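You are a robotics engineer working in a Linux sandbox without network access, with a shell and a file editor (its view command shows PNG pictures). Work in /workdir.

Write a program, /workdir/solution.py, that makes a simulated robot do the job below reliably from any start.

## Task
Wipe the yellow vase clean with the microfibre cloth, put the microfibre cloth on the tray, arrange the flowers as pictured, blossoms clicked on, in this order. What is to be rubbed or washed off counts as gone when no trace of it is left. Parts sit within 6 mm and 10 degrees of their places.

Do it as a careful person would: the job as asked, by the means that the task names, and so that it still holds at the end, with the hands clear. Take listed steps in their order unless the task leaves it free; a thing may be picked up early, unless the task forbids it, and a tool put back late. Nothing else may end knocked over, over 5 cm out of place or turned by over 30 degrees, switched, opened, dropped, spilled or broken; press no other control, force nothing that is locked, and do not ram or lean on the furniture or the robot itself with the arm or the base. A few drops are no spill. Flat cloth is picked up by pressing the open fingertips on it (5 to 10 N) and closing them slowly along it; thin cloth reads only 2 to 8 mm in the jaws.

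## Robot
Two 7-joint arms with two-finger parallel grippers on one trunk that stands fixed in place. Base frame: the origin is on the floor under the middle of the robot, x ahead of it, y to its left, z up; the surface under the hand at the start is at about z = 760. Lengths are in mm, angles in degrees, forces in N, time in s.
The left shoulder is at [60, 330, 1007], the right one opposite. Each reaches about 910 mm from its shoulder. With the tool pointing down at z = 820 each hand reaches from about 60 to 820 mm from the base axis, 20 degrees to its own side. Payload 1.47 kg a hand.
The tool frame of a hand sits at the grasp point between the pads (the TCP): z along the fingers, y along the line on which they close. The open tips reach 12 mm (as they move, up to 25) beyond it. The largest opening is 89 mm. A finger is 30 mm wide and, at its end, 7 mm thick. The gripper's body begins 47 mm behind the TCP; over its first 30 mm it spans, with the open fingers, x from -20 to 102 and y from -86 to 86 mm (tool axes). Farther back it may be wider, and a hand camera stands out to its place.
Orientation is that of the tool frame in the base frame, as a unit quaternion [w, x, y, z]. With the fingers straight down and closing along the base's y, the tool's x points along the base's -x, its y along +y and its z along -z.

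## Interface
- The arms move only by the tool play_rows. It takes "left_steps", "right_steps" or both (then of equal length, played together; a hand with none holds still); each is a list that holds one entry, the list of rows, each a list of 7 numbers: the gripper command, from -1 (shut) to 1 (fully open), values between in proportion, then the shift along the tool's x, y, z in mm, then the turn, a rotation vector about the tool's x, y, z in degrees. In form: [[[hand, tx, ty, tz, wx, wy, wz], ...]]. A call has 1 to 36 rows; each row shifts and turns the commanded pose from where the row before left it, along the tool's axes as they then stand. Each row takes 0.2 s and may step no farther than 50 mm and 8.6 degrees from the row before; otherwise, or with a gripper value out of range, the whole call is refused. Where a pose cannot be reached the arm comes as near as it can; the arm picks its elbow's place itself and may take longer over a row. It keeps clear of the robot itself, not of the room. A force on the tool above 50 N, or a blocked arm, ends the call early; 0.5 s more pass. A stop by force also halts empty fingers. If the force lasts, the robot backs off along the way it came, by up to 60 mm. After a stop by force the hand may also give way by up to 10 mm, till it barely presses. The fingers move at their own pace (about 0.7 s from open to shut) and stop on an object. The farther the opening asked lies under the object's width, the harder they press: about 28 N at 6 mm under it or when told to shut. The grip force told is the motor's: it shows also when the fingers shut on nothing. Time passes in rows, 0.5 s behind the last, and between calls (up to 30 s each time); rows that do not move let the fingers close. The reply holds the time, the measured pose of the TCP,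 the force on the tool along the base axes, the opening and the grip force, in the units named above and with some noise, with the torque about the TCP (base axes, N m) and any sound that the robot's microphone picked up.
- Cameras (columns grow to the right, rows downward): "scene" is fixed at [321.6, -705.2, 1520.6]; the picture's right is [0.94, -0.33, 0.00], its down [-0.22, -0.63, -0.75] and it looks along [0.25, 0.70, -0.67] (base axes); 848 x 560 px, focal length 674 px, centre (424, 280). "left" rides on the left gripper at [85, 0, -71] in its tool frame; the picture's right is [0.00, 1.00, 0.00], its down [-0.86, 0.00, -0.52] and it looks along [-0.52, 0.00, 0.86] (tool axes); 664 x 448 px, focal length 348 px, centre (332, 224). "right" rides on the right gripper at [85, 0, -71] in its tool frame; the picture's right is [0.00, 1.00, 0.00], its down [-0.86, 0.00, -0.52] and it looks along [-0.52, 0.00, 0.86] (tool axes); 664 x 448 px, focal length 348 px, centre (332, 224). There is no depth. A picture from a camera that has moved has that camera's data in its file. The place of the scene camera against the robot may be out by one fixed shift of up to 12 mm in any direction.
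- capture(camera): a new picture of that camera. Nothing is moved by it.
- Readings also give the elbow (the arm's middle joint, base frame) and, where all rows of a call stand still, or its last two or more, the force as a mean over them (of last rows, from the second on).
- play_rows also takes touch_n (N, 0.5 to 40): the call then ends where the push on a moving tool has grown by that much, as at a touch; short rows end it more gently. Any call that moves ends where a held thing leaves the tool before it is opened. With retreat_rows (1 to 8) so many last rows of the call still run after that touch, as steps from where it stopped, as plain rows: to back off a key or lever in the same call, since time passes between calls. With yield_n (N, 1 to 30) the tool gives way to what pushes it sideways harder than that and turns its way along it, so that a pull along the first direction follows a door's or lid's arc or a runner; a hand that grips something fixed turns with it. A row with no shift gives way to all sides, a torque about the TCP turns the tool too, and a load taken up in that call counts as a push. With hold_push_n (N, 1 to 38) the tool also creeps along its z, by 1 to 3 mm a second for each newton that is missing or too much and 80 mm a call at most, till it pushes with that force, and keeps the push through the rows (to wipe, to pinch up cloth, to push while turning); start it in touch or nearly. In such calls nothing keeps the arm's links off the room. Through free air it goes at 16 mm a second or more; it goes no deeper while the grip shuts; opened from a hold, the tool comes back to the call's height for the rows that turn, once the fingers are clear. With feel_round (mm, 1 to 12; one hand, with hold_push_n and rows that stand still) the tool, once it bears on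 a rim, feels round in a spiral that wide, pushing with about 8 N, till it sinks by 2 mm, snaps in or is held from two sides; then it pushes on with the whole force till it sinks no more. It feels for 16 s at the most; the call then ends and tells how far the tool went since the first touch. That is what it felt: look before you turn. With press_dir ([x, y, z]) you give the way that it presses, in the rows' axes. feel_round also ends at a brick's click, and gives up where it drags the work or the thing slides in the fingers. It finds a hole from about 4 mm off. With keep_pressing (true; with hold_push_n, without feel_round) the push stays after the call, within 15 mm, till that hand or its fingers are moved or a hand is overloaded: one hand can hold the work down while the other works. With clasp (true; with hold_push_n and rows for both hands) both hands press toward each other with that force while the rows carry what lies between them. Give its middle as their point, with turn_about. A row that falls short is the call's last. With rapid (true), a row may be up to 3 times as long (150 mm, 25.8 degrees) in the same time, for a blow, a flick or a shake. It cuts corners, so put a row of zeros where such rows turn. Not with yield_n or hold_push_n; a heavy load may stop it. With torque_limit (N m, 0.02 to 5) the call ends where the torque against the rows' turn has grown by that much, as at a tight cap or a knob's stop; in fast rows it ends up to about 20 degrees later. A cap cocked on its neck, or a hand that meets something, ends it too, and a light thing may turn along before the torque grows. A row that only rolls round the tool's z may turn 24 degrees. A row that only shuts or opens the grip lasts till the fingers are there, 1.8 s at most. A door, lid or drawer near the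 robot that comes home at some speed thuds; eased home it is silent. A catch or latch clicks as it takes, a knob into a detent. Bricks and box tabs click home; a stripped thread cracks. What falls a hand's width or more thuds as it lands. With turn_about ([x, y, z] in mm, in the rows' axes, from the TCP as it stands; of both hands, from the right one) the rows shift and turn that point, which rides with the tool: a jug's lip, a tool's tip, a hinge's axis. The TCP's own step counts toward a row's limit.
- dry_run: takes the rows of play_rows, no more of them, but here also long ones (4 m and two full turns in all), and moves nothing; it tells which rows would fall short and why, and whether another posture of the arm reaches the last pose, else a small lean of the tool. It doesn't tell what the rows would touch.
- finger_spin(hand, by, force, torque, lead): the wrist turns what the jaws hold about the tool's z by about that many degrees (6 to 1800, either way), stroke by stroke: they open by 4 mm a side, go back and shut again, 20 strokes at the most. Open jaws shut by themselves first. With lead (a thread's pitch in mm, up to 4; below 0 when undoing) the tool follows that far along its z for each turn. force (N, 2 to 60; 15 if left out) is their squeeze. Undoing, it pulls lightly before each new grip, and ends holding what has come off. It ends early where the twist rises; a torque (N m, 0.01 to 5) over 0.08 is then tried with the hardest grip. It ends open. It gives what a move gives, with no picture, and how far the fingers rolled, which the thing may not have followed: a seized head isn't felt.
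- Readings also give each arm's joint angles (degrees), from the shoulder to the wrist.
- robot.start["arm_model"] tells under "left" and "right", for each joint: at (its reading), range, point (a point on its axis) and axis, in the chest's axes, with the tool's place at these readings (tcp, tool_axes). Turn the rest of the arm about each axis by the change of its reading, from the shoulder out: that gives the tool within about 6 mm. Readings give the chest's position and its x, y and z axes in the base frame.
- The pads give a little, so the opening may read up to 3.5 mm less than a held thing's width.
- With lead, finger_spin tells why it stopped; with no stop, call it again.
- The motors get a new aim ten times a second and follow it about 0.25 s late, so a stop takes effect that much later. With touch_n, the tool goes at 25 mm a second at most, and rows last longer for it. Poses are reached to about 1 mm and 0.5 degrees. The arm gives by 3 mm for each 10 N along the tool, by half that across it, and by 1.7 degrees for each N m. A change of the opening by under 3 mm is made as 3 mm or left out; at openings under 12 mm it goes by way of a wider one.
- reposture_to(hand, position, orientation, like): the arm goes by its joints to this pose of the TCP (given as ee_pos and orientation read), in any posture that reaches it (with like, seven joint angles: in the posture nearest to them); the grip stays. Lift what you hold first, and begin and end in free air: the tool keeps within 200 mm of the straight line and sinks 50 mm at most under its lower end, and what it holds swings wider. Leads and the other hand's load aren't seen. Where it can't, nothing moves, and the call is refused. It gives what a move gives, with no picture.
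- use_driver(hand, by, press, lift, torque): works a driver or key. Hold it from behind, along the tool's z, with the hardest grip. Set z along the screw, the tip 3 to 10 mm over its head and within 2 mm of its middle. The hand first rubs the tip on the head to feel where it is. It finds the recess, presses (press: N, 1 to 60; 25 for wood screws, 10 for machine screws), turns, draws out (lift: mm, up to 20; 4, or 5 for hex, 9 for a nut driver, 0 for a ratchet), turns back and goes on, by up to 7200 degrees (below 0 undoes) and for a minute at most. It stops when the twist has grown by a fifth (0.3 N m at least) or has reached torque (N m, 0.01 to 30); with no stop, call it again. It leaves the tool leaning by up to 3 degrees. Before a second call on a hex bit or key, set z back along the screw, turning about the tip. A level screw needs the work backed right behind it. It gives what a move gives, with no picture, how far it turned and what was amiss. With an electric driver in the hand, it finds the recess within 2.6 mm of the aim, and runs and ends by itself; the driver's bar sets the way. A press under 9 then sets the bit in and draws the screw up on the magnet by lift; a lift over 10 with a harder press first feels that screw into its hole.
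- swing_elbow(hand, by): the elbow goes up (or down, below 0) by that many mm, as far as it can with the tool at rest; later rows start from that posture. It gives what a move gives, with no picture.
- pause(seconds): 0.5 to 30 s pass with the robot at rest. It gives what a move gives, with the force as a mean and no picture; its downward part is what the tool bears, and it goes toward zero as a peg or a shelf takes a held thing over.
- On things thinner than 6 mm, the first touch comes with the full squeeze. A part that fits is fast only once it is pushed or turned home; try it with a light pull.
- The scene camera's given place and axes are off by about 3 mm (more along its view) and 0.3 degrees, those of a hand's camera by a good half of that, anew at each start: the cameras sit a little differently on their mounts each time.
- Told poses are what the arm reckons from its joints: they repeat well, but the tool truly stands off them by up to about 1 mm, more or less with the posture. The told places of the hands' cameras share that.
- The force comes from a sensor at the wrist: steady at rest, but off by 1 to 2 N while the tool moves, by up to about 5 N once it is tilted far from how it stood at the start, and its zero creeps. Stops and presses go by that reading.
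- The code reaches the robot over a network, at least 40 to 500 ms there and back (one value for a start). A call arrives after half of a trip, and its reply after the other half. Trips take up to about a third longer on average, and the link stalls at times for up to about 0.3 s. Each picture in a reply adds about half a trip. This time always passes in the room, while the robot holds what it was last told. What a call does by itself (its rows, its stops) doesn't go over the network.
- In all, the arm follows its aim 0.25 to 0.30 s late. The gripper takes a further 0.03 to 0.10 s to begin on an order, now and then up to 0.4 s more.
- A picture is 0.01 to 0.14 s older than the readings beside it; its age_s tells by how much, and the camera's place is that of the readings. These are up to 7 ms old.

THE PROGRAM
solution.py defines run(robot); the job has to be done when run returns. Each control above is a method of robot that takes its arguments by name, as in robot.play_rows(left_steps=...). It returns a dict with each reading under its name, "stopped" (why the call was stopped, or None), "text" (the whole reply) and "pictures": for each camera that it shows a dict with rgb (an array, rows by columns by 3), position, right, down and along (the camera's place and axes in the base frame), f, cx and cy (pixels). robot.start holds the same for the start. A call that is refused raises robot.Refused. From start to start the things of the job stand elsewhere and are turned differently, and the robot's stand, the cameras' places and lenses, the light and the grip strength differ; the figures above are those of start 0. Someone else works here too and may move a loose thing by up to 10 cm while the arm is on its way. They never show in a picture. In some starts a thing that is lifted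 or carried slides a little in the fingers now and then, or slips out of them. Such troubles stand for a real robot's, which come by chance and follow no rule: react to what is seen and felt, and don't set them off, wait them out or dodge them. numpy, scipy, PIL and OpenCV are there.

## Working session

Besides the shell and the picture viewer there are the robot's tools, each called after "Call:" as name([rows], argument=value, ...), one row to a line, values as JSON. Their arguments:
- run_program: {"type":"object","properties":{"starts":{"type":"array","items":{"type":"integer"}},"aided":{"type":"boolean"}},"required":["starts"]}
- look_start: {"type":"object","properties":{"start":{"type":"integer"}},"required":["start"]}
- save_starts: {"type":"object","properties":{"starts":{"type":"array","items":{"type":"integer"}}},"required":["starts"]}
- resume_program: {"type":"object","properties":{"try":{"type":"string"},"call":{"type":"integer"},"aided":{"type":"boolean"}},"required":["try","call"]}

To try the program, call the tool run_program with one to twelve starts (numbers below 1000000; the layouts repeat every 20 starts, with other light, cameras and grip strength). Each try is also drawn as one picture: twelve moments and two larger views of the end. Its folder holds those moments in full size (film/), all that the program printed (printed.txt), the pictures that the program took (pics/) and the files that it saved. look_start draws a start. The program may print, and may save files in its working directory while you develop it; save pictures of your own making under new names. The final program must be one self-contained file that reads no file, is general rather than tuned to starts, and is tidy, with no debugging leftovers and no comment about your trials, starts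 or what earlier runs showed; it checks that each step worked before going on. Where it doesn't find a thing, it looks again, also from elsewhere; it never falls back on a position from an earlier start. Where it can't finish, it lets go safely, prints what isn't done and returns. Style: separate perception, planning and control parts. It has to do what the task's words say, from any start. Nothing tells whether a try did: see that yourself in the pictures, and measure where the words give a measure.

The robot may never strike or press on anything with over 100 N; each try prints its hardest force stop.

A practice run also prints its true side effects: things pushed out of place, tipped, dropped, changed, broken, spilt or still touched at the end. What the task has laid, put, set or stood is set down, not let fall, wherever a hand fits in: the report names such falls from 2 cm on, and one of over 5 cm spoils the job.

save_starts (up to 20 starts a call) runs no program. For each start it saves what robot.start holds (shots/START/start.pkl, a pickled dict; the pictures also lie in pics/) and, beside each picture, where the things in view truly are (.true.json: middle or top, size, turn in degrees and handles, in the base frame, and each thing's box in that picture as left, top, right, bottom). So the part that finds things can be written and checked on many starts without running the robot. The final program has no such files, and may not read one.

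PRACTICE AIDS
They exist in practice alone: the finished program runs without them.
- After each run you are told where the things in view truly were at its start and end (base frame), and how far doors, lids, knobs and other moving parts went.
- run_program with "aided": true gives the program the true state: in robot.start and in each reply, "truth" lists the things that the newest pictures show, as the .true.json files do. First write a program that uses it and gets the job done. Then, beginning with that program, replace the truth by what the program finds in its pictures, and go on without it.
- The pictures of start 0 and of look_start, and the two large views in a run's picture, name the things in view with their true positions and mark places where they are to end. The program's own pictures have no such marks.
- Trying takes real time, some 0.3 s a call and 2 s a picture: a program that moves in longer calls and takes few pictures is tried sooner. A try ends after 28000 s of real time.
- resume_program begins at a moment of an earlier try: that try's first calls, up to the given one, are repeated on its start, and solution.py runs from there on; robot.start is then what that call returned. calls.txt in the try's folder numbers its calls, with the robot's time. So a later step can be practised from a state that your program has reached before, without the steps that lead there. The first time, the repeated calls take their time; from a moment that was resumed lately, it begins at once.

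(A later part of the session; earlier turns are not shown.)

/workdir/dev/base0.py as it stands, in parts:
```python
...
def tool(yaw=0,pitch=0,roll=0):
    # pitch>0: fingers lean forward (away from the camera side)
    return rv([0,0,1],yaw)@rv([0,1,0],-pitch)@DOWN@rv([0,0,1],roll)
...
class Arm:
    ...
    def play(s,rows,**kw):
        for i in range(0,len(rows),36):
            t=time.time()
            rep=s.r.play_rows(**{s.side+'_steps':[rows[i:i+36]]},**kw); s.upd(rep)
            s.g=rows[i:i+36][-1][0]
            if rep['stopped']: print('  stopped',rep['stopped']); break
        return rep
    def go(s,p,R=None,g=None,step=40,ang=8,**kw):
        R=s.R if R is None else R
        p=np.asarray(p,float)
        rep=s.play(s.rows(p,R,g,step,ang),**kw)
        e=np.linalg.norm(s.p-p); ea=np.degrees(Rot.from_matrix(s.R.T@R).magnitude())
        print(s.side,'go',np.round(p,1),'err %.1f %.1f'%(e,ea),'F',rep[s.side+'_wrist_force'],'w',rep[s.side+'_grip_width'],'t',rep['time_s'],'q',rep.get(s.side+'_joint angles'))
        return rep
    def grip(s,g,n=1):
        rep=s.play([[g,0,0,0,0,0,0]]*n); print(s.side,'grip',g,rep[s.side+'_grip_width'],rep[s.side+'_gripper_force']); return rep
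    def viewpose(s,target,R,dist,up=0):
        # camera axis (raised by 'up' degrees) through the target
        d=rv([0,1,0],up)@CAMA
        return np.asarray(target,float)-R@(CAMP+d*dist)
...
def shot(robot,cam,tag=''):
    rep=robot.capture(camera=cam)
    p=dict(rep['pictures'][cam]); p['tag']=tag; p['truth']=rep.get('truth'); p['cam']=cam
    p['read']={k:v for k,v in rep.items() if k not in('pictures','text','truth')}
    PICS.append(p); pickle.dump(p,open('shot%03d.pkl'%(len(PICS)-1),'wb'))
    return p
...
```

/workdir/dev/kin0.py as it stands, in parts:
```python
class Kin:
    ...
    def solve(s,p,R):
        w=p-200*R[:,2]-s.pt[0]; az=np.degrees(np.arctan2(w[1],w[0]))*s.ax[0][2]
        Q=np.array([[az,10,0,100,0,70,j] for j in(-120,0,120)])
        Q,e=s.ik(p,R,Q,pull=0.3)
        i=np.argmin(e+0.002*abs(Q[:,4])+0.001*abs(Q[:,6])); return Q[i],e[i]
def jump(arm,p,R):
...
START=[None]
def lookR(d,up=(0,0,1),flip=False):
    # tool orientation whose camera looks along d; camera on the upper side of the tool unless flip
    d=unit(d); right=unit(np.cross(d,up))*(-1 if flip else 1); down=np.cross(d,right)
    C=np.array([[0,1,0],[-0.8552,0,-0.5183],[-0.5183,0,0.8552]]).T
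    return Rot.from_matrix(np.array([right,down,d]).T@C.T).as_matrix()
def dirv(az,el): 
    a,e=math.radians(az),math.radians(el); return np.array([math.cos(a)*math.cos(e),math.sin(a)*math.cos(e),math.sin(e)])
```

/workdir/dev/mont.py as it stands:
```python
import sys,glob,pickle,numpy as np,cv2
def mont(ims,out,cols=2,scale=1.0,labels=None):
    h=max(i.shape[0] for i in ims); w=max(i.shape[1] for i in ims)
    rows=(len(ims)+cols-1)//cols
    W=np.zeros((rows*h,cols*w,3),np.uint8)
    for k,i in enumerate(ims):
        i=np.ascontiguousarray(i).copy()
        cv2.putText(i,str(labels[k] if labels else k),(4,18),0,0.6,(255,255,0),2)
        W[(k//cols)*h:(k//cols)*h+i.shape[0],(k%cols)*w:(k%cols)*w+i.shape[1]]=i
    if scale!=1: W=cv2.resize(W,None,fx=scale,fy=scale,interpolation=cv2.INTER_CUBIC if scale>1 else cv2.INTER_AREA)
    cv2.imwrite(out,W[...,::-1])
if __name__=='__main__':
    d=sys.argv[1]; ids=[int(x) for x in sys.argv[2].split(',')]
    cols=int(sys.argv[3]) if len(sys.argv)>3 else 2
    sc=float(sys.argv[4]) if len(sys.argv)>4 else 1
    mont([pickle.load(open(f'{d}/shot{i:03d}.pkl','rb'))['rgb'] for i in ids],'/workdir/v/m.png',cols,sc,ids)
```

View /workdir/v/m1.png

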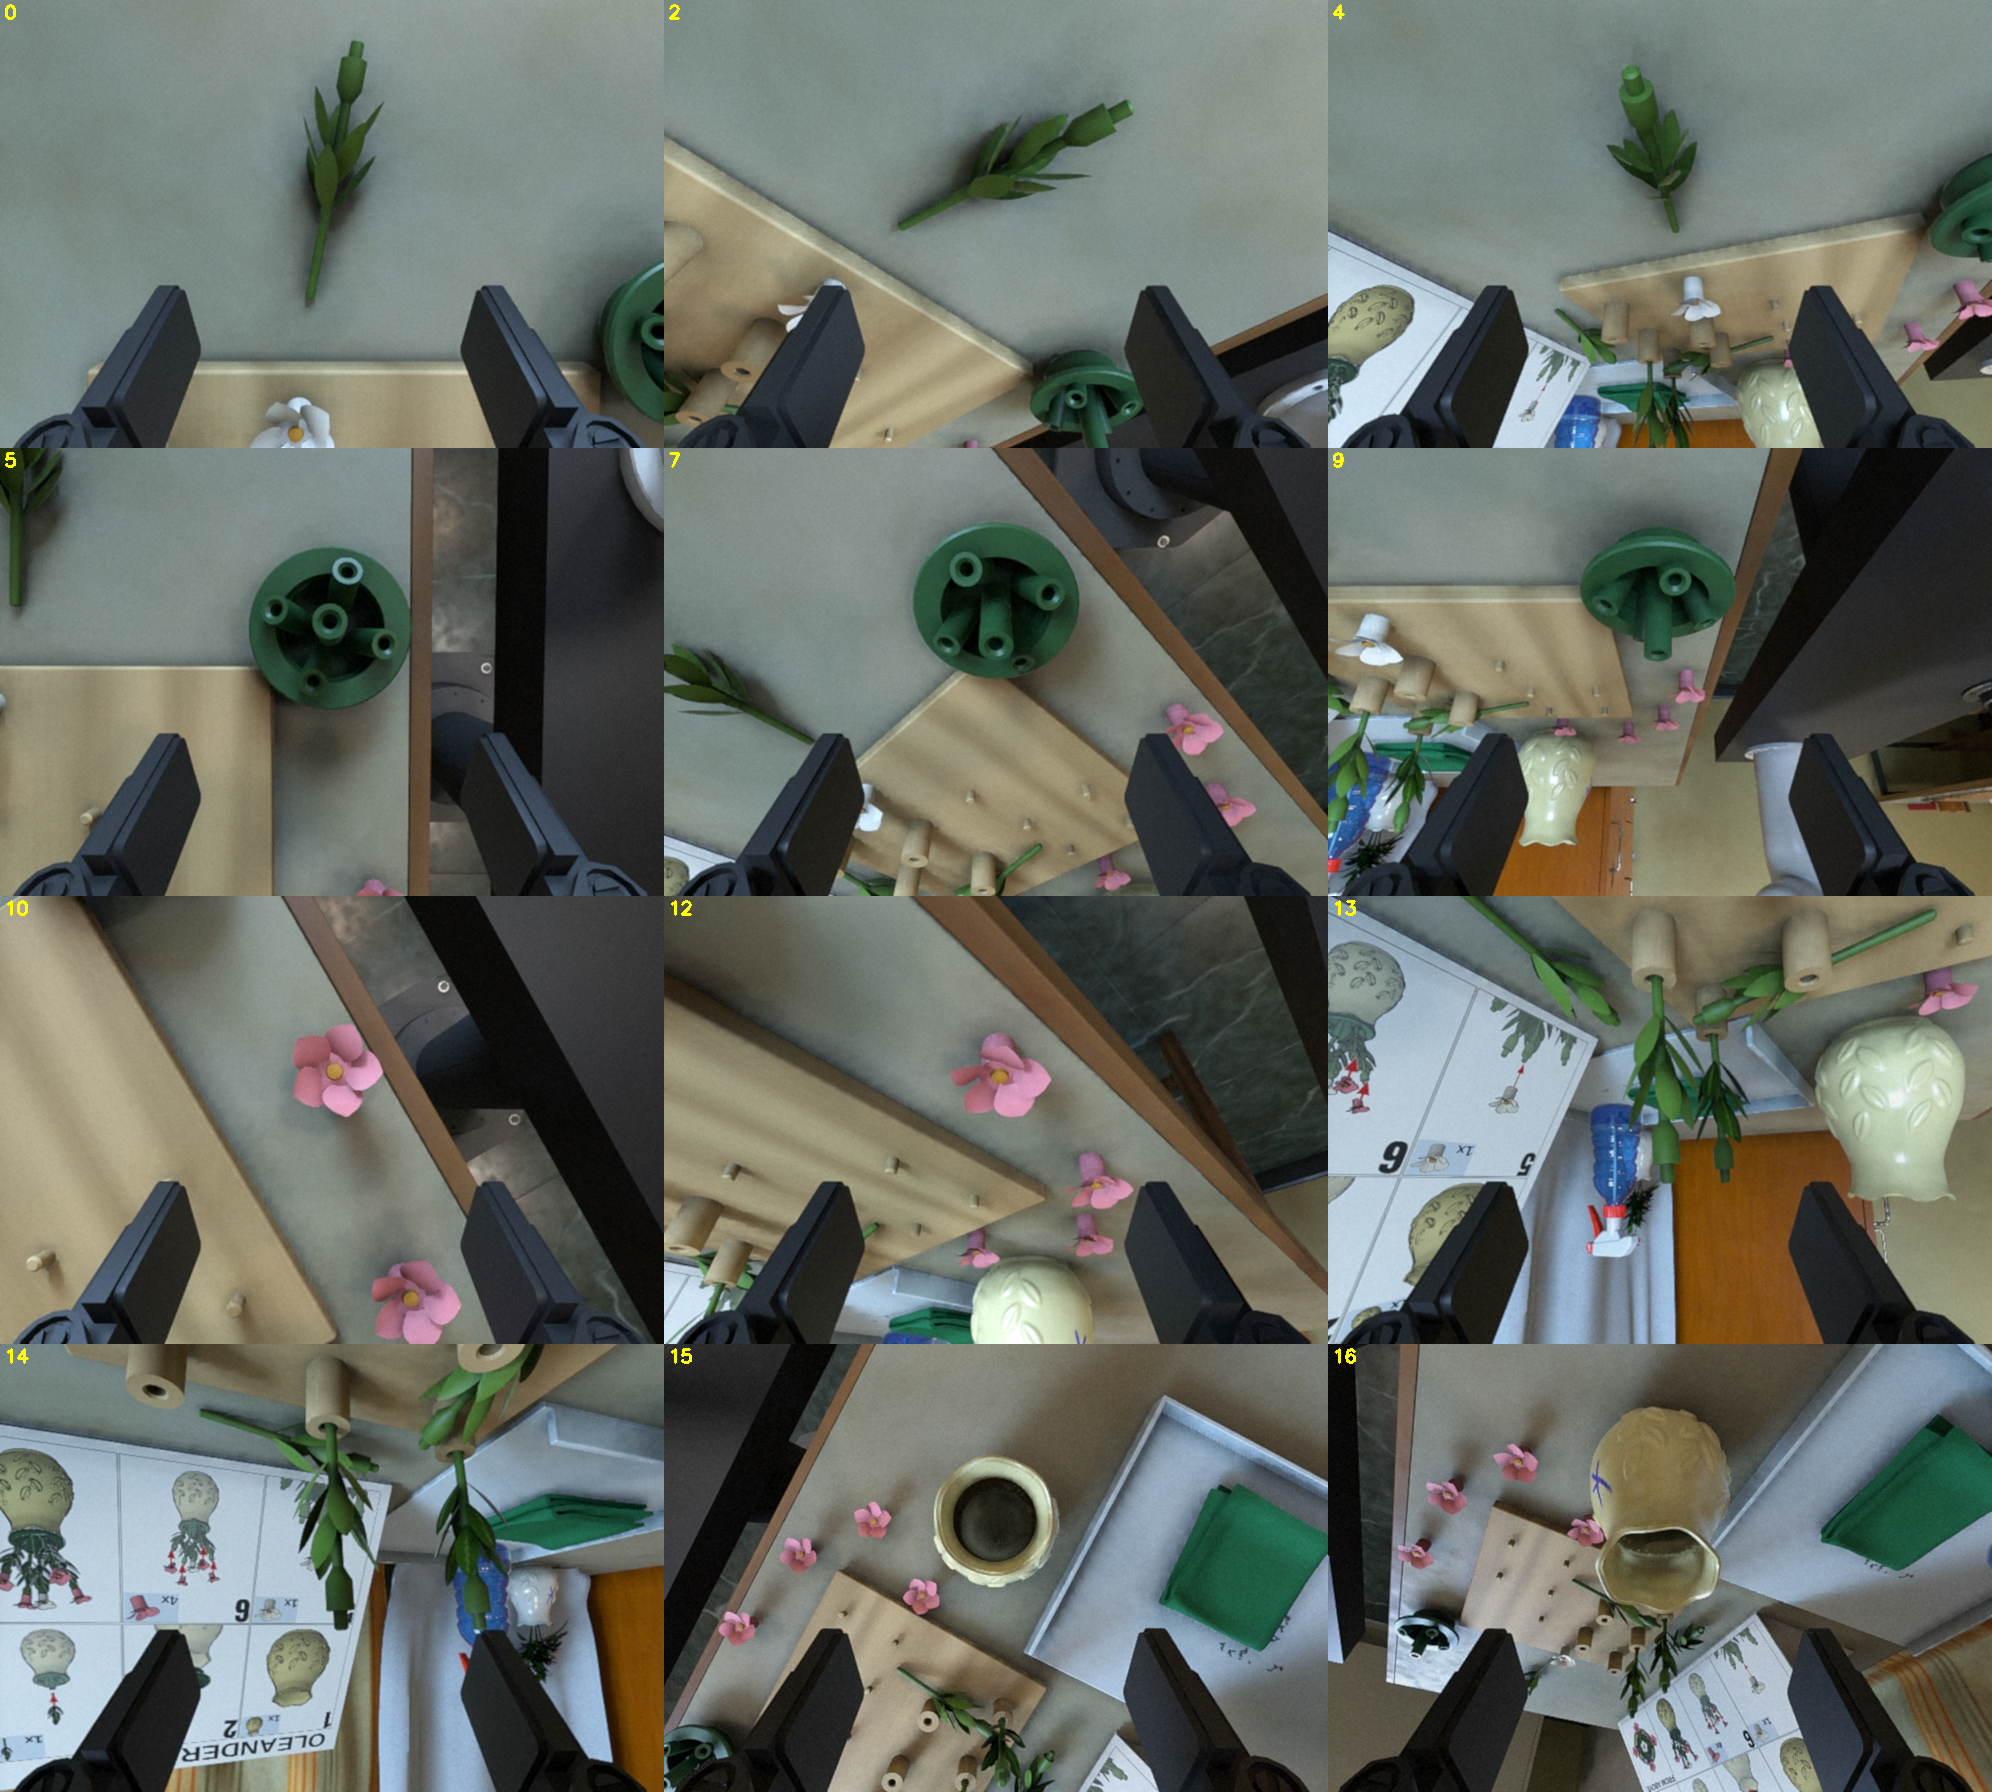

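View /workdir/v/m.png

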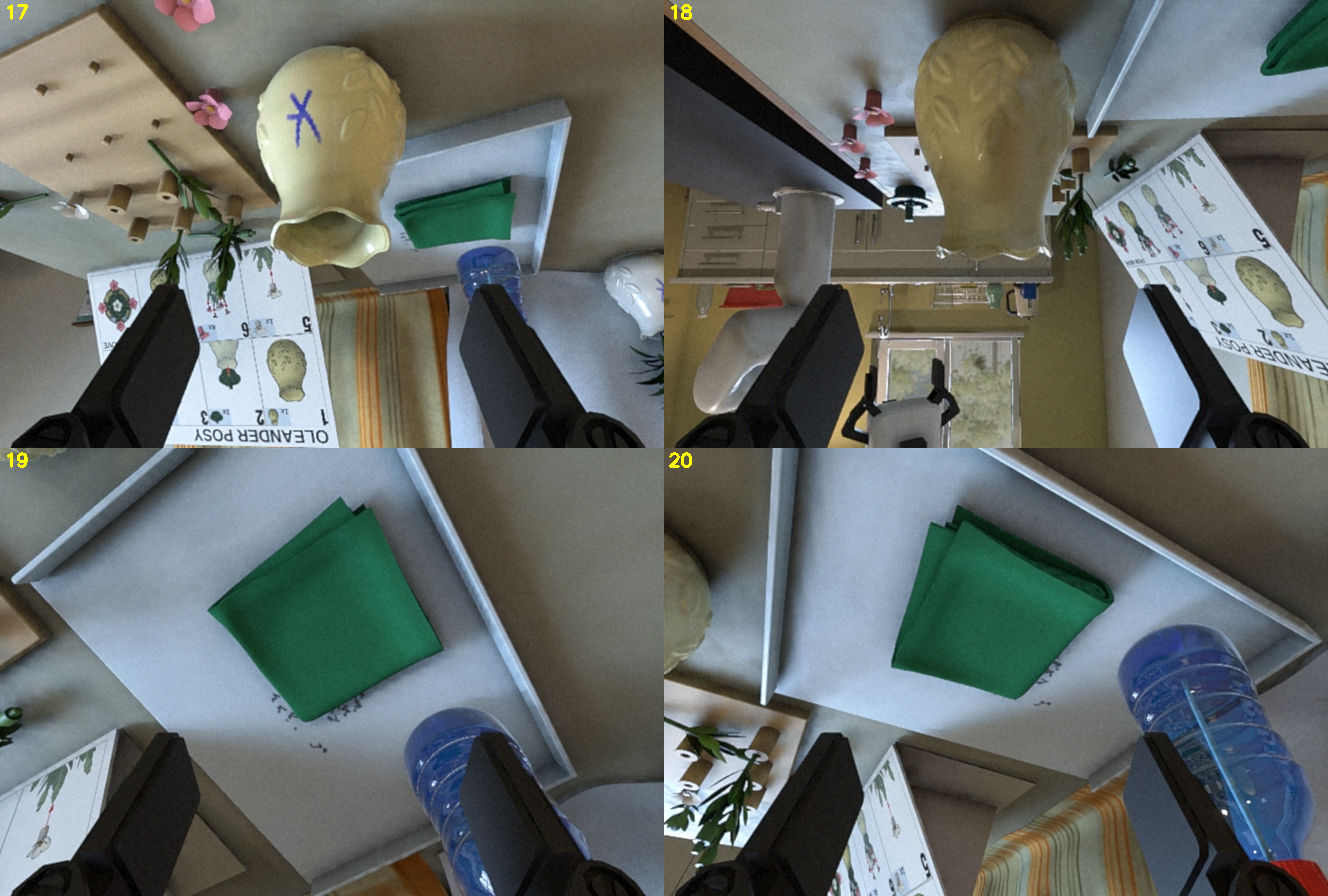

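```bash
cd /workdir/dev && cat > vt.py <<'EOF'
import numpy as np,cv2,pickle,glob,json
from mont import mont
def unit(v):
    v=np.asarray(v,float); return v/np.linalg.norm(v)
def L(run,i): return pickle.load(open(glob.glob(f'/workdir/runs/{run:03d}_*')[0]+f'/shot{i:03d}.pkl','rb'))
def proj(p,X):
    d=np.asarray(X,float)-p['position']; z=d@p['along']
    return np.stack([p['cx']+p['f']*(d@p['right'])/z,p['cy']+p['f']*(d@p['down'])/z],-1)
def ray(p,uv): return unit(p['along']+p['right']*(uv[0]-p['cx'])/p['f']+p['down']*(uv[1]-p['cy'])/p['f'])
def tri(obs):
    A=np.zeros((3,3));b=np.zeros(3)
    for p,uv in obs:
        d=ray(p,uv);M=np.eye(3)-np.outer(d,d);A+=M;b+=M@p['position']
    X=np.linalg.solve(A,b); return X,[np.round(proj(p,X)-uv,1) for p,uv in obs]
def rect(p,o,ex,ey,xr,yr,s=6,grid=5,gain=1.0):
    xs=np.arange(xr[0],xr[1],1/s);ys=np.arange(yr[1],yr[0],-1/s)
    X=np.asarray(o,float)+xs[None,:,None]*np.asarray(ex)+ys[:,None,None]*np.asarray(ey)
    uv=(proj(p,X)-0.5).astype(np.float32)
    im=cv2.remap(p['rgb'],uv[...,0],uv[...,1],cv2.INTER_CUBIC)
    im=(255*(im/255.)**(1/gain)).astype(np.uint8); ov=im.copy()
    for x in range(-300,300,grid):
        c=(255,255,0) if x==0 else (255,255,255)
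        if xr[0]<=x<xr[1]:
            u=int(round((x-xr[0])*s)); cv2.line(ov,(u,0),(u,len(ys)),c,1)
            if x%(2*grid)==0: cv2.putText(im,str(x),(u-8,len(ys)-4),0,0.4,(255,0,0),1)
        if yr[0]<x<=yr[1]:
            v=int(round((yr[1]-x)*s)); cv2.line(ov,(0,v),(len(xs),v),c,1)
            if x%(2*grid)==0: cv2.putText(im,str(x),(2,v+4),0,0.4,(255,0,0),1)
    return cv2.addWeighted(im,0.75,ov,0.25,0)
def side(p,o,ax,xr,yr,**k):
    ax=unit(ax); ex=unit(np.cross(np.asarray(o)+ax*np.mean(yr)-p['position'],ax)); return rect(p,o,ex,ax,xr,yr,**k)
EOF
python3 - <<'EOF'
from vt import *
a,b,c=L(4,0),L(4,2),L(4,4)
S,e=tri([(a,(310,300)),(b,(899-664,227)),(c,(1675-1328,231))]);print(S,e)
T,e=tri([(a,(357,42)),(b,(1131-664,105)),(c,(1632-1328,73))]);print(T,e,np.linalg.norm(T-S),(S+T)/2)
ims=[side(p,S,T-S,(-25,25),(-5,125),s=7,gain=1.4) for p in (a,L(4,1),b,L(4,3))]
ims.append(side(L(4,13),(528,-89,772),(0,0,1),(-25,25),(-5,125),s=7,gain=1.4))
mont(ims,'/workdir/v/m.png',5)
ims=[side(L(4,9),(290,-218,760),(0,0,1),(-45,45),(-10,70),s=6,gain=1.6),rect(L(4,5),(290,-218,785),(1,0,0),(0,1,0),(-45,45),(-42,42),s=6,gain=1.6),rect(L(4,5),(290,-218,816),(1,0,0),(0,1,0),(-45,45),(-42,42),s=6,gain=1.6),
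 side(L(4,9),(461,-179,772),(0,0,1),(-22,22),(-8,32),s=12),rect(L(4,10),(268,-76,781),(1,0,0),(0,1,0),(-22,22),(-21,21),s=12),side(L(4,18),(433,135,760),(0,0,1),(-65,65),(-5,155),s=3.2,grid=10,gain=1.4)]
mont(ims,'/workdir/v/m1.png',3)
H=[L(4,i) for i in (5,7,9)]
for n,o in dict(c=[(329,620-448),(996-664,643-448),(1657-1328,654-448)],a=[(347,571-448),(966-664,569-448),(1674-1328,581-448)],b=[(384,644-448),(1050-664,594-448),(1718-1328,598-448)],d=[(275,609-448),(947-664,643-448),(1604-1328,606-448)]).items():
    X,e=tri(list(zip(H,o)));print(n,(X-[290,-218,760]).round(1),e)
X,e=tri([(L(4,10),(335,1072-896)),(L(4,12),(999-664,1077-896))]);print(X,e)
EOF
```

```text
[ 459.16032813 -230.51102919  762.57422435] [array([-1.2, -0.7]), array([-0.4, -0. ]), array([1.3, 0. ])]
[ 437.46754205 -345.43959806  781.66561162] [array([ 0.4, -0.2]), array([-0.5,  0.5]), array([-0.8, -0.3])] 118.50583942783916 [ 448.31393509 -287.97531363  772.11991798]
c [ 2.1 -0.1 55.6] [array([ 0.5, -0.4]), array([-0.3,  1.8]), array([ 0.6, -0.9])]
a [ -5.3 -24.2  33.4] [array([-0.4, -0.4]), array([0.3, 0.6]), array([ 0.5, -0.3])]
b [-24.7   8.5  21.6] [array([1.7, 1.9]), array([  1.3, -12.5]), array([-9.3,  5.8])]
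d [26.7 -7.4 33.9] [array([-0.8, -0.5]), array([-0.1,  1.1]), array([ 1.4, -0.7])]
[268.09482954 -75.38699672 777.42089836] [array([-0.4, -0.1]), array([ 0.5, -0. ])]
```

View /workdir/v/m.png

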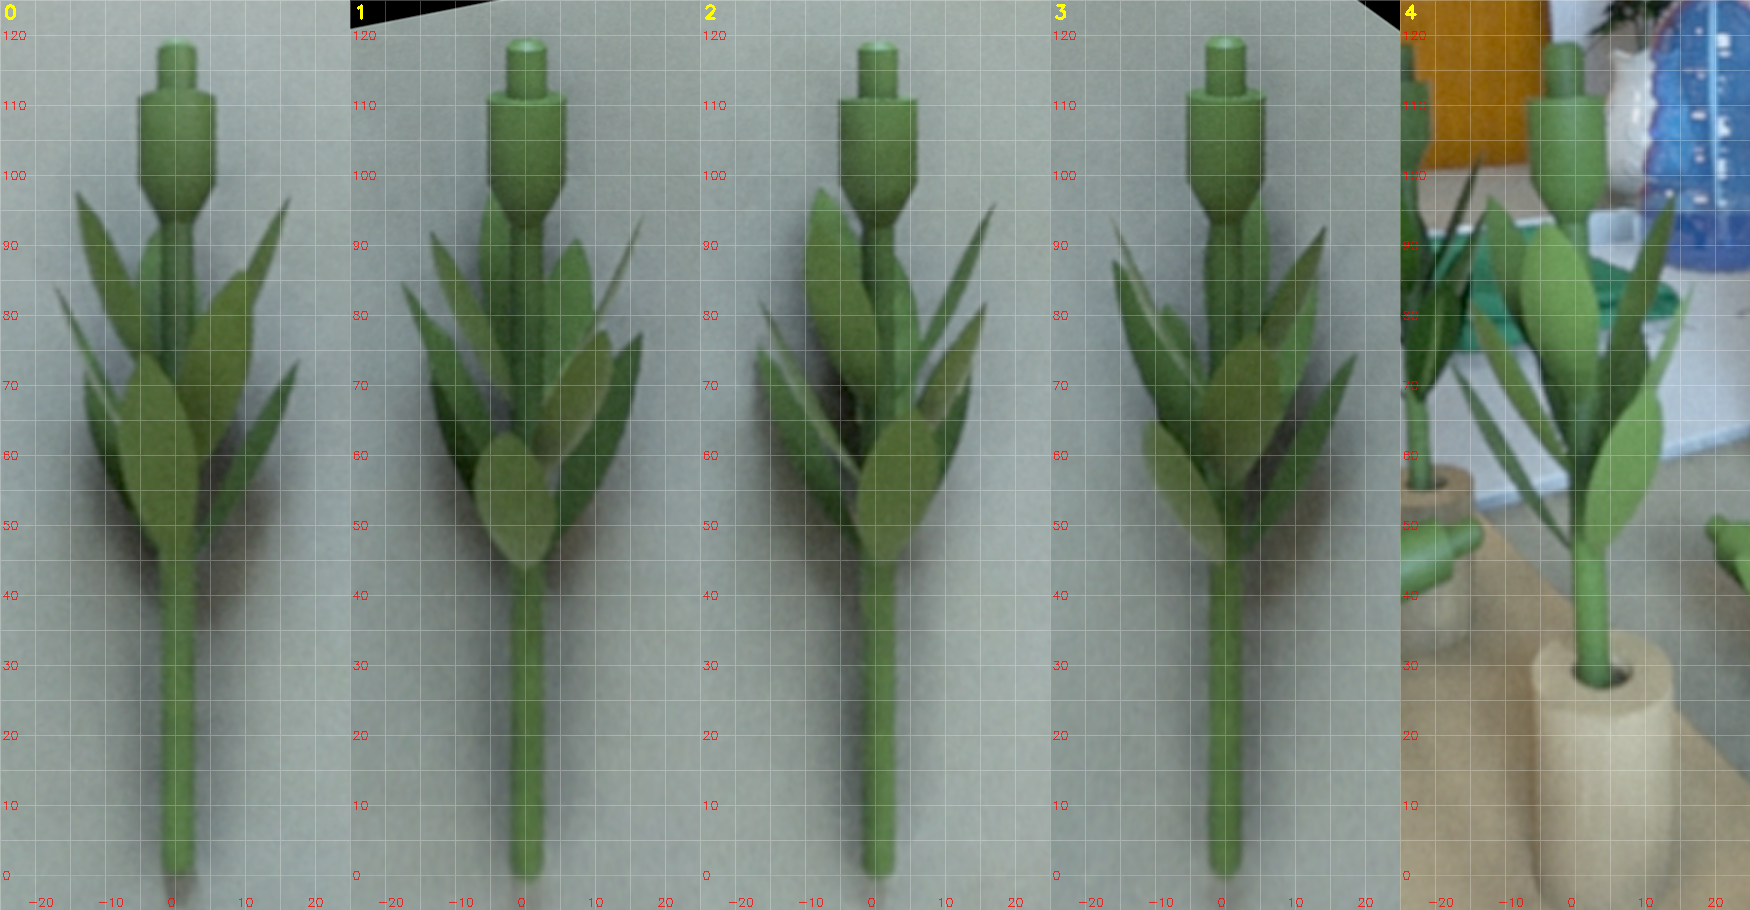

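View /workdir/v/m1.png

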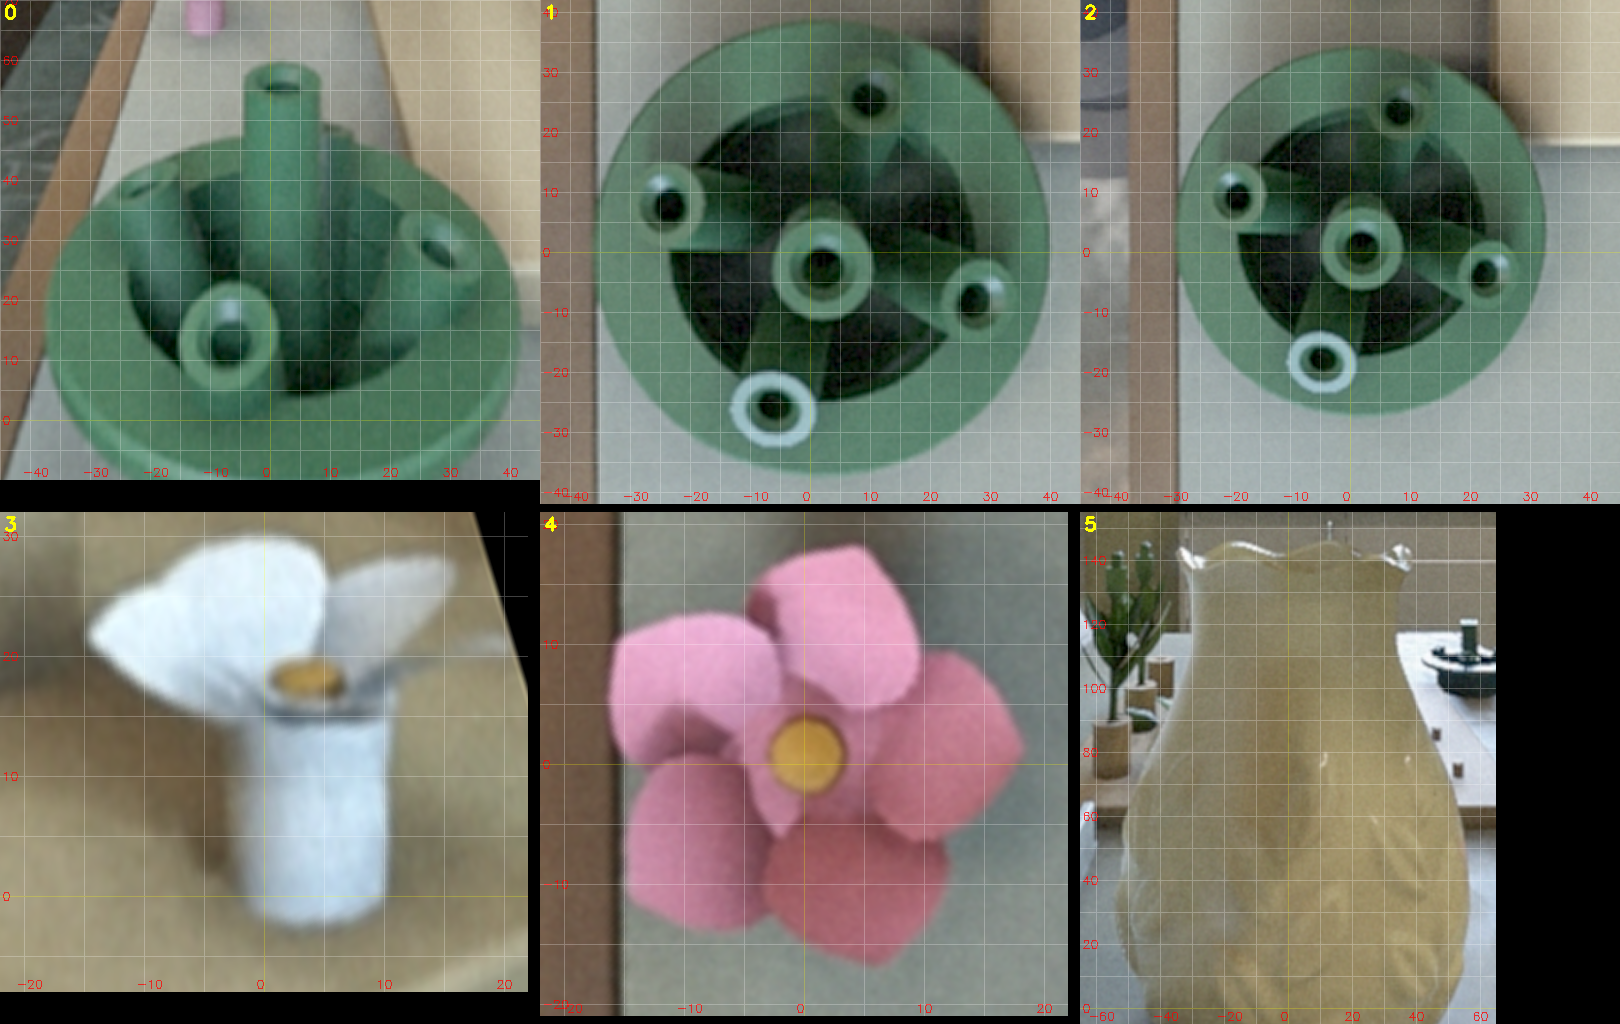

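```bash
cd /workdir/dev && cat >> kin0.py <<'EOF'
LOGF=open('log.txt','w')
import builtins
def print(*a,**k): builtins.print(*a,file=LOGF,flush=True)
def G(w): return w/44.45-1
def tell(rep,side):
    print('   >>',{k[len(side)+1:]:v for k,v in rep.items() if k.startswith(side+'_') and k[len(side)+1:] in('ee_pos','wrist_force','grip_width','gripper_force')},{k:v for k,v in rep.items() if not k.startswith(('left','right','chest')) and k not in('text','truth','pictures')})
def tr(p,names): print('   TRUTH',[(t['name'],t['centre'],t['yaw'],t['tilt']) for t in p['truth'] if any(n in t['name'] for n in names) and t['centre'][2]>820])
def view(arm,tgt,az,el,d,tag='',up=8,flip=True):
    R=lookR(dirv(az,-el),up=dirv(az,90-el),flip=flip)
    p=arm.viewpose(tgt,R,d,up)
    if jump(arm,p,R) is not None: return shot(arm.r,arm.side,tag)
EOF
cat > e3.py <<'EOF'
def run(robot):
    START[0]=robot.start
    r=Arm(robot,'right'); l=Arm(robot,'left')
    V=np.array([433,135,0.])
    view(l,V+[0,0,920],-60,25,190)
    R=tool(73+45)
    jump(r,[290,-218,900],R); r.go([290,-218,824],R,g=G(40)); r.grip(-1); r.go([290,-218,1020],R)
    shot(robot,'right')
    R=tool(97)
    r.go(V+[0,0,1020],R); shot(robot,'right');p=shot(robot,'left'); tr(p,['holder','vase'])
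    r.go(V+[0,0,975],R); tell(r.go(V+[0,0,920],R,step=5,touch_n=4),'right'); p=shot(robot,'left'); tr(p,['holder','vase'])
    tell(r.grip(G(40)),'right'); r.go(V+[0,0,1050],R); p=shot(robot,'right'); tr(p,['holder','vase'])
    shot(robot,'left')
    # upright sprig
    R=tool(90); S=np.array([528,-89,890.])
    r.go(S+[0,0,160],R); r.go(S+[0,0,40],R); shot(robot,'right'); r.go(S+[0,0,6],R); tell(r.grip(-1),'right'); shot(robot,'right')
    r.go(S+[0,0,200],R); r.go(V+[0,0,1085],R); shot(robot,'right'); p=shot(robot,'left'); tr(p,['holder','vase','sprig'])
EOF
cat base0.py kin0.py e3.py > ../solution.py
```

```text
(no output)
```

Call:
run_program(starts=[16], aided=true)

```text
start 16: the program ran to its end; ended at 36 s after 27 calls; force stops 0; side effects: posy sprig1 is still touched; picture: runs/005_start16/film.png
truly, at the start (base frame, mm): microfibre cloth middle [660.0, 216.0, 775.0], its own corners [[600.0, 276.0, 768.0], [598.0, 266.0, 774.0], [590.0, 264.0, 780.0], [606.0, 277.0, 785.0]], 27% lying open; yellow vase middle [433.0, 135.0, 832.0], turned -83.0 degrees; tray top [697.0, 184.0, 765.0], turned -87.0 degrees; stem holder middle [290.0, -218.0, 788.0], turned 73.0 degrees; sprig middle [528.0, -19.0, 831.0], turned -90.0 degrees; sprig middle [528.0, -89.0, 831.0], turned -90.0 degrees; sprig middle [595.0, -89.0, 773.0], turned -142.0 degrees; sprig middle [477.0, -36.0, 785.0], turned 89.0 degrees; sprig middle [447.0, -289.0, 773.0], turned 26.0 degrees; white blossom middle [461.0, -179.0, 783.0], turned 77.0 degrees; pink blossom middle [406.0, 39.0, 771.0], turned -73.0 degrees; pink blossom middle [286.0, 15.0, 771.0], turned -65.0 degrees; pink blossom middle [331.0, 78.0, 771.0], turned -105.0 degrees; pink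 blossom middle [268.0, -76.0, 771.0], turned 3.0 degrees; flower stand middle [440.0, -90.0, 780.0], turned -90.0 degrees; spray head middle [807.0, 251.0, 890.0], turned -175.0 degrees
truly, at the end (base frame, mm): microfibre cloth middle [660.0, 216.0, 775.0], its own corners [[600.0, 276.0, 768.0], [598.0, 266.0, 774.0], [590.0, 264.0, 780.0], [606.0, 277.0, 785.0]], 27% lying open; yellow vase middle [433.0, 135.0, 832.0], turned -82.0 degrees; tray top [697.0, 184.0, 765.0], turned -87.0 degrees; stem holder middle [432.0, 134.0, 910.0], turned 51.0 degrees; sprig middle [527.0, -19.0, 831.0], turned -90.0 degrees; sprig middle [434.0, 136.0, 1019.0], turned -90.0 degrees; sprig middle [595.0, -89.0, 773.0], turned -142.0 degrees; sprig middle [477.0, -36.0, 785.0], turned 89.0 degrees; sprig middle [447.0, -289.0, 773.0], turned 26.0 degrees; white blossom middle [461.0, -179.0, 783.0], turned 77.0 degrees; pink blossom middle [406.0, 39.0, 771.0], turned -73.0 degrees; pink blossom middle [286.0, 15.0, 771.0], turned -65.0 degrees; pink blossom middle [331.0, 78.0, 771.0], turned -105.0 degrees; pink blossom middle [268.0, -76.0, 771.0], turned 3.0 degrees; flower stand middle [440.0, -90.0, 780.0], turned -90.0 degrees; tray middle [697.0, 184.0, 772.0], turned -87.0 degrees
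```

```bash
cd /workdir; cut -c1-260 runs/005_start16/log.txt; python3 dev/mont.py runs/005_start16 1,2,3,4,5,6,8,9,10 3 0.9; tail -1 runs/005_start16/calls.txt
```

```text
left jump [ 408.4  177.6 1011.7] err 0.4 like [ 21. -37.  -7. 152.  28.  44. 117.] e 0.0 got [20.8, -36.8, -6.8, 151.7, 28.4, 43.8, 117.5] t 5.9 real 8.3 None
right jump [ 290. -218.  900.] err 0.7 like [ 26. -41.  -0. 163.  -0.  58.  88.] e 0.0 got [26.8, -40.8, -0.9, 162.9, -0.6, 57.9, 88.6] t 11.5 real 7.7 None
right go [ 290. -218.  824.] err 1.0 0.3 F [-0.3, 0.3, 0.2] w 40.4 t 13.1 q [26.4, -29.1, -0.4, 170.1, -0.2, 38.8, 87.9]
right grip -1 13.2 22.1
right go [ 290. -218. 1020.] err 0.7 0.2 F [-0.5, 0.0, -0.3] w 13.2 t 16.1 q [26.3, -44.9, -0.2, 145.1, -0.2, 80.0, 88.3]
right go [ 433.  135. 1020.] err 3.5 0.6 F [0.3, -5.8, -1.0] w 13.2 t 19.0 q [35.3, 25.4, 21.1, 76.5, -8.6, 79.2, 139.1]
   TRUTH [('yellow vase', [433.0, 135.0, 832.0], -83.0, 0), ('stem holder', [436.0, 133.0, 981.0], 51.0, 1)]
right go [433. 135. 975.] err 3.5 0.5 F [-0.1, 0.0, 0.2] w 13.2 t 20.4 q [36.0, 26.0, 20.5, 82.4, -9.6, 73.5, 140.6]
  stopped stopped in row 9 (right hand): the force on the tool changed by as much as was asked; the commanded pose now lies on the row's line, as far along as the tool got
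right go [433. 135. 920.] err 26.5 0.5 F [-0.1, 0.0, 0.2] w 13.2 t 22.8 q [35.9, 26.7, 19.9, 86.2, -9.9, 68.9, 140.6]
   >> {'ee_pos': [432.2, 135.1, 946.5], 'wrist_force': [-0.1, 0.0, 0.2], 'grip_width': 13.2, 'gripper_force': 21.6} {'stopped': "stopped in row 9 (right hand): the force on the tool changed by as much as was asked; the commanded pose now lies on the row's line
   TRUTH [('yellow vase', [433.0, 135.0, 832.0], -82.0, 0), ('stem holder', [432.0, 134.0, 910.0], 51.0, 0)]
right grip -0.1001124859392577 40.4 0.0
   >> {'ee_pos': [431.3, 135.7, 946.5], 'wrist_force': [-0.1, 0.3, -0.2], 'grip_width': 40.4, 'gripper_force': 0.0} {'stopped': None, 'time_s': 24.2}
right go [ 433.  135. 1050.] err 32.5 5.0 F [2.1, -3.4, -31.3] w 40.4 t 25.5 q [38.6, 28.5, 19.0, 70.6, -10.7, 87.1, 140.1]
   TRUTH [('yellow vase', [433.0, 135.0, 832.0], -82.0, 0), ('stem holder', [432.0, 134.0, 910.0], 51.0, 0)]
right go [ 528.  -89. 1050.] err 16.3 5.1 F [-0.3, 0.4, 0.1] w 40.4 t 27.7 q [16.3, 8.0, 10.7, 92.3, 2.6, 76.7, 116.0]
right go [528. -89. 930.] err 0.8 0.2 F [-0.2, 0.0, 0.0] w 40.4 t 29.3 q [17.9, 12.7, 10.2, 107.8, -2.7, 59.5, 119.1]
right go [528. -89. 896.] err 0.7 0.4 F [-0.2, 0.3, 0.0] w 40.4 t 30.5 q [18.1, 15.2, 9.9, 109.9, -3.3, 55.4, 119.6]
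right grip -1 11.2 22.1
   >> {'ee_pos': [528.6, -88.9, 897.0], 'wrist_force': [-0.2, 0.3, 0.2], 'grip_width': 11.2, 'gripper_force': 22.1} {'stopped': None, 'time_s': 31.7}
right go [ 528.  -89. 1090.] err 1.2 0.2 F [0.1, 0.2, -0.3] w 11.2 t 33.6 q [18.4, 10.0, 10.0, 84.7, -1.7, 85.5, 118.5]
right go [ 433.  135. 1085.] err 1.1 0.3 F [0.1, 0.3, 0.3] w 11.2 t 35.6 q [40.0, 27.8, 17.6, 61.1, -8.1, 92.0, 145.5]
   TRUTH [('yellow vase', [433.0, 135.0, 832.0], -82.0, 0), ('stem holder', [432.0, 134.0, 910.0], 51.0, 0), ('sprig', [527.0, -19.0, 831.0], -90.0, 3), ('sprig', [434.0, 136.0, 1019.0], -90.0, 2)]
27 35.9 s capture
```

View /workdir/v/m.png

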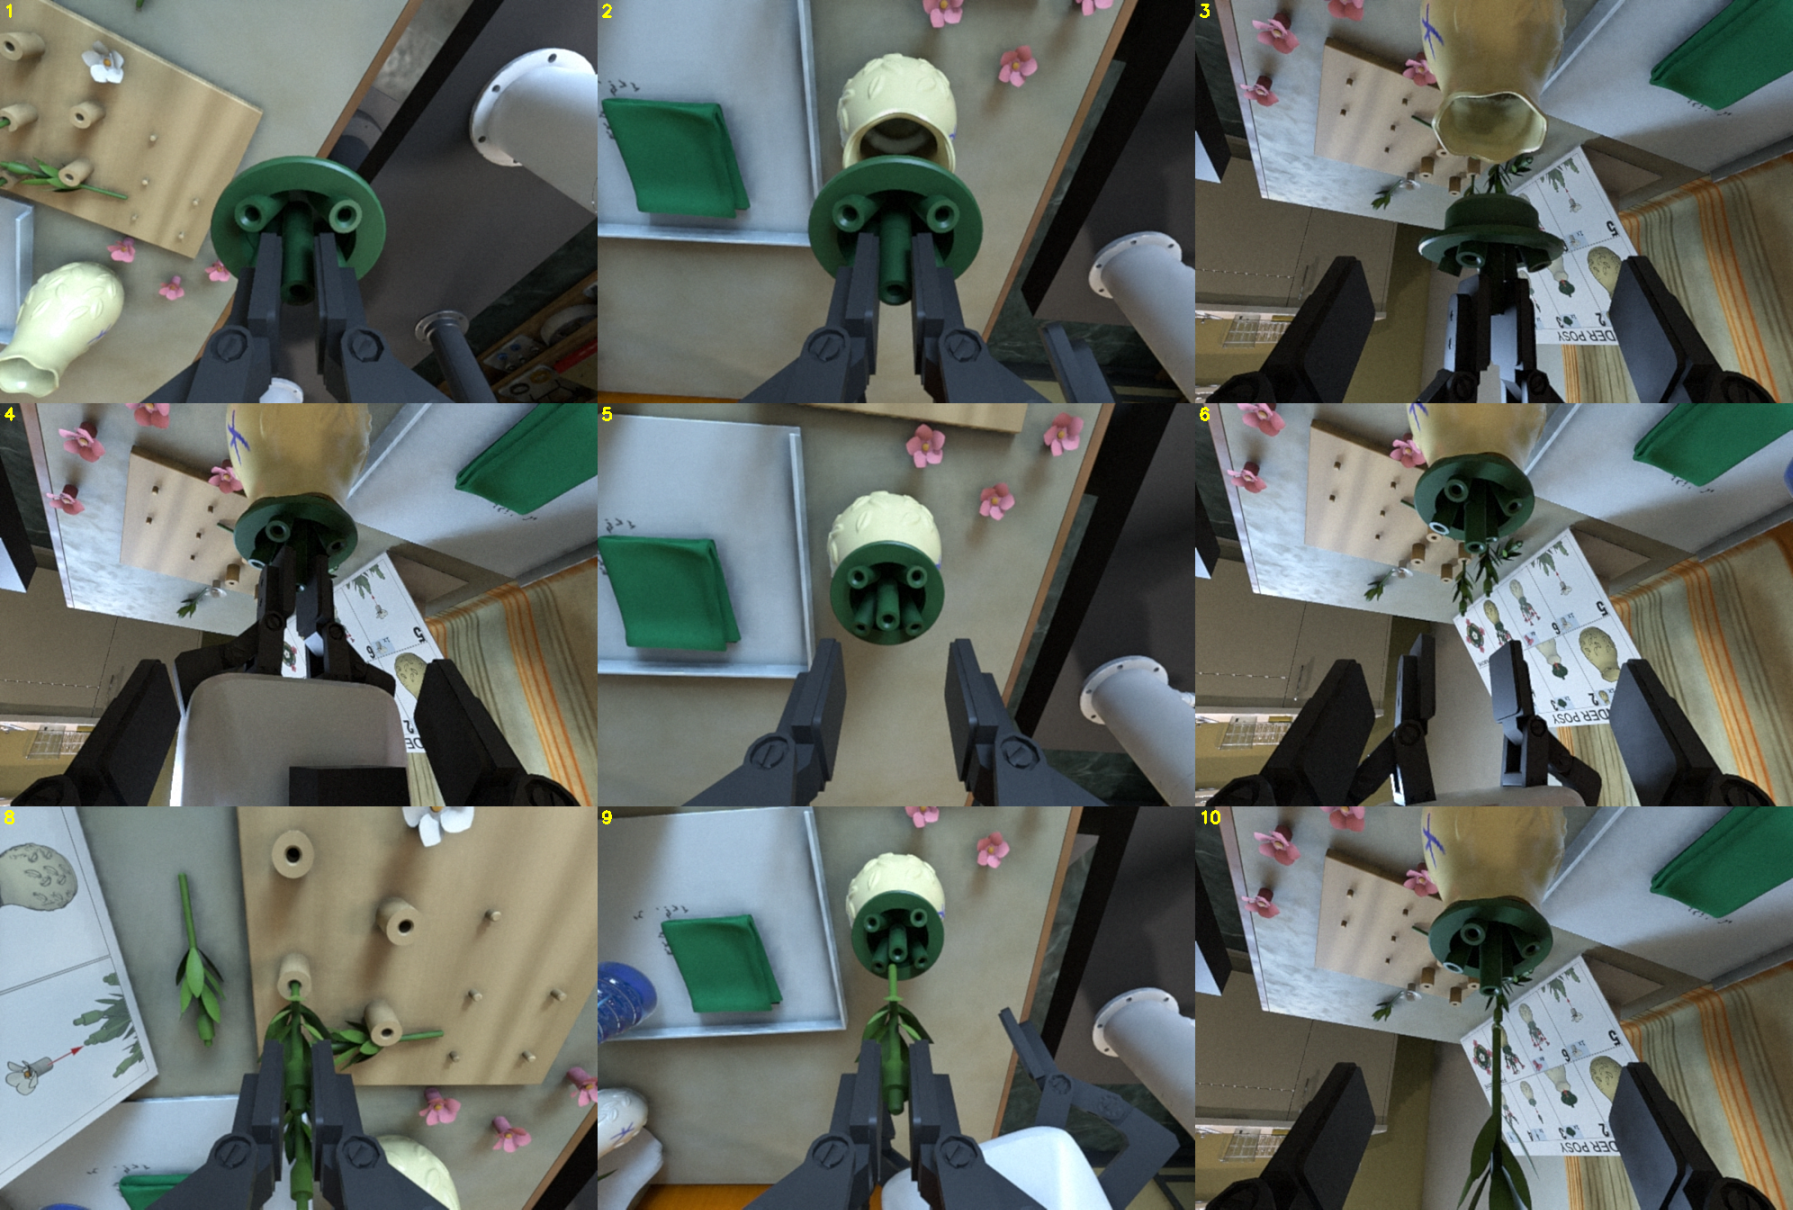

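```bash
cd /workdir/dev && python3 - <<'EOF'
import pickle
s=pickle.load(open('../shots/16/start.pkl','rb'))
open('am.py','w').write('AM=%r\n'%{'arm_model':s['arm_model'],'chest position':s['chest position']})
EOF
cat > e4.py <<'EOF'
def resume(robot):
    START[0]=AM; robot.start=robot.pause(seconds=0.5)
    r=Arm(robot,'right'); l=Arm(robot,'left')
    for a in (r,l): a.g=-1 if robot.start[a.side+'_gripper_force']>3 else G(robot.start[a.side+'_grip_width'])
    return r,l
def run(robot):
    import os; print(os.getcwd(),os.path.exists('/workdir/shots'))
    r,l=resume(robot)
    V=np.array([433,135,0.])
    l.go(l.p+[0,120,0]); view(l,V+[0,0,975],-25,0,210,up=5)
    R=r.R
    r.go(V+[-1,-1,1068],R); shot(robot,'right'); p=shot(robot,'left'); tr(p,['holder','vase','sprig'])
    for z in (1055,1040,1025,1000):
        rep=r.go(V+[-1,-1,z],R,step=3,touch_n=3); tell(rep,'right')
        if rep['stopped']: break
    p=shot(robot,'left'); tr(p,['holder','vase','sprig'])
    rep=r.play([[-1,0,0,0,0,0,0]]*5,hold_push_n=10); tell(rep,'right'); print(rep['text'][-300:])
    p=shot(robot,'left'); tr(p,['holder','vase','sprig'])
    r.grip(G(30)); r.go(r.p+[0,0,60]); shot(robot,'right');p=shot(robot,'left'); tr(p,['holder','vase','sprig'])
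    # blossom
    B=np.array([461,-179,772.]); R=tool(77)
    r.go(B+[0,0,330],R,g=G(55)); r.go(B+[0,0,80],R); shot(robot,'right'); r.go(B+[0,0,34],R); tell(r.grip(-1),'right'); shot(robot,'right')
    r.go(B+[0,0,330],R); r.go(V+[-1,-1,1075],R); shot(robot,'right');p=shot(robot,'left'); tr(p,['holder','vase','sprig','blossom'])
EOF
cat base0.py kin0.py am.py e4.py > ../solution.py
```

```text
(no output)
```

Call:
resume_program(try="005_start16", call=27, aided=true)

```text
start 16: the program ran to its end; ended at 63 s after 26 calls; force stops 0; side effects: posy bloom0 is still touched; picture: runs/006_start16/film.png
truly, at the start (base frame, mm): microfibre cloth middle [660.0, 216.0, 775.0], its own corners [[600.0, 276.0, 768.0], [598.0, 266.0, 774.0], [590.0, 264.0, 780.0], [606.0, 277.0, 785.0]], 27% lying open; yellow vase middle [433.0, 135.0, 832.0], turned -83.0 degrees; tray top [697.0, 184.0, 765.0], turned -87.0 degrees; stem holder middle [290.0, -218.0, 788.0], turned 73.0 degrees; sprig middle [528.0, -19.0, 831.0], turned -90.0 degrees; sprig middle [528.0, -89.0, 831.0], turned -90.0 degrees; sprig middle [595.0, -89.0, 773.0], turned -142.0 degrees; sprig middle [477.0, -36.0, 785.0], turned 89.0 degrees; sprig middle [447.0, -289.0, 773.0], turned 26.0 degrees; white blossom middle [461.0, -179.0, 783.0], turned 77.0 degrees; pink blossom middle [406.0, 39.0, 771.0], turned -73.0 degrees; pink blossom middle [286.0, 15.0, 771.0], turned -65.0 degrees; pink blossom middle [331.0, 78.0, 771.0], turned -105.0 degrees; pink blossom middle [268.0, -76.0, 771.0], turned 3.0 degrees; flower stand middle [440.0, -90.0, 780.0], turned -90.0 degrees; spray head middle [807.0, 251.0, 890.0], turned -175.0 degrees
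truly, at the end (base frame, mm): microfibre cloth middle [660.0, 216.0, 775.0], its own corners [[600.0, 276.0, 768.0], [598.0, 266.0, 774.0], [590.0, 264.0, 780.0], [606.0, 277.0, 785.0]], 27% lying open; yellow vase middle [433.0, 135.0, 832.0], turned -82.0 degrees; tray top [697.0, 184.0, 765.0], turned -87.0 degrees; stem holder middle [433.0, 134.0, 910.0], turned 51.0 degrees; sprig middle [527.0, -19.0, 831.0], turned -90.0 degrees; sprig middle [433.0, 135.0, 967.0], turned -90.0 degrees; sprig middle [595.0, -89.0, 773.0], turned -142.0 degrees; sprig middle [477.0, -36.0, 785.0], turned 89.0 degrees; sprig middle [447.0, -289.0, 773.0], turned 26.0 degrees; white blossom middle [432.0, 134.0, 1054.0], turned 77.0 degrees; pink blossom middle [406.0, 39.0, 771.0], turned -73.0 degrees; pink blossom middle [286.0, 15.0, 771.0], turned -65.0 degrees; pink blossom middle [331.0, 78.0, 771.0], turned -105.0 degrees; pink blossom middle [268.0, -76.0, 771.0], turned 3.0 degrees; flower stand middle [440.0, -90.0, 780.0], turned -90.0 degrees; tray middle [697.0, 184.0, 772.0], turned -87.0 degrees
```

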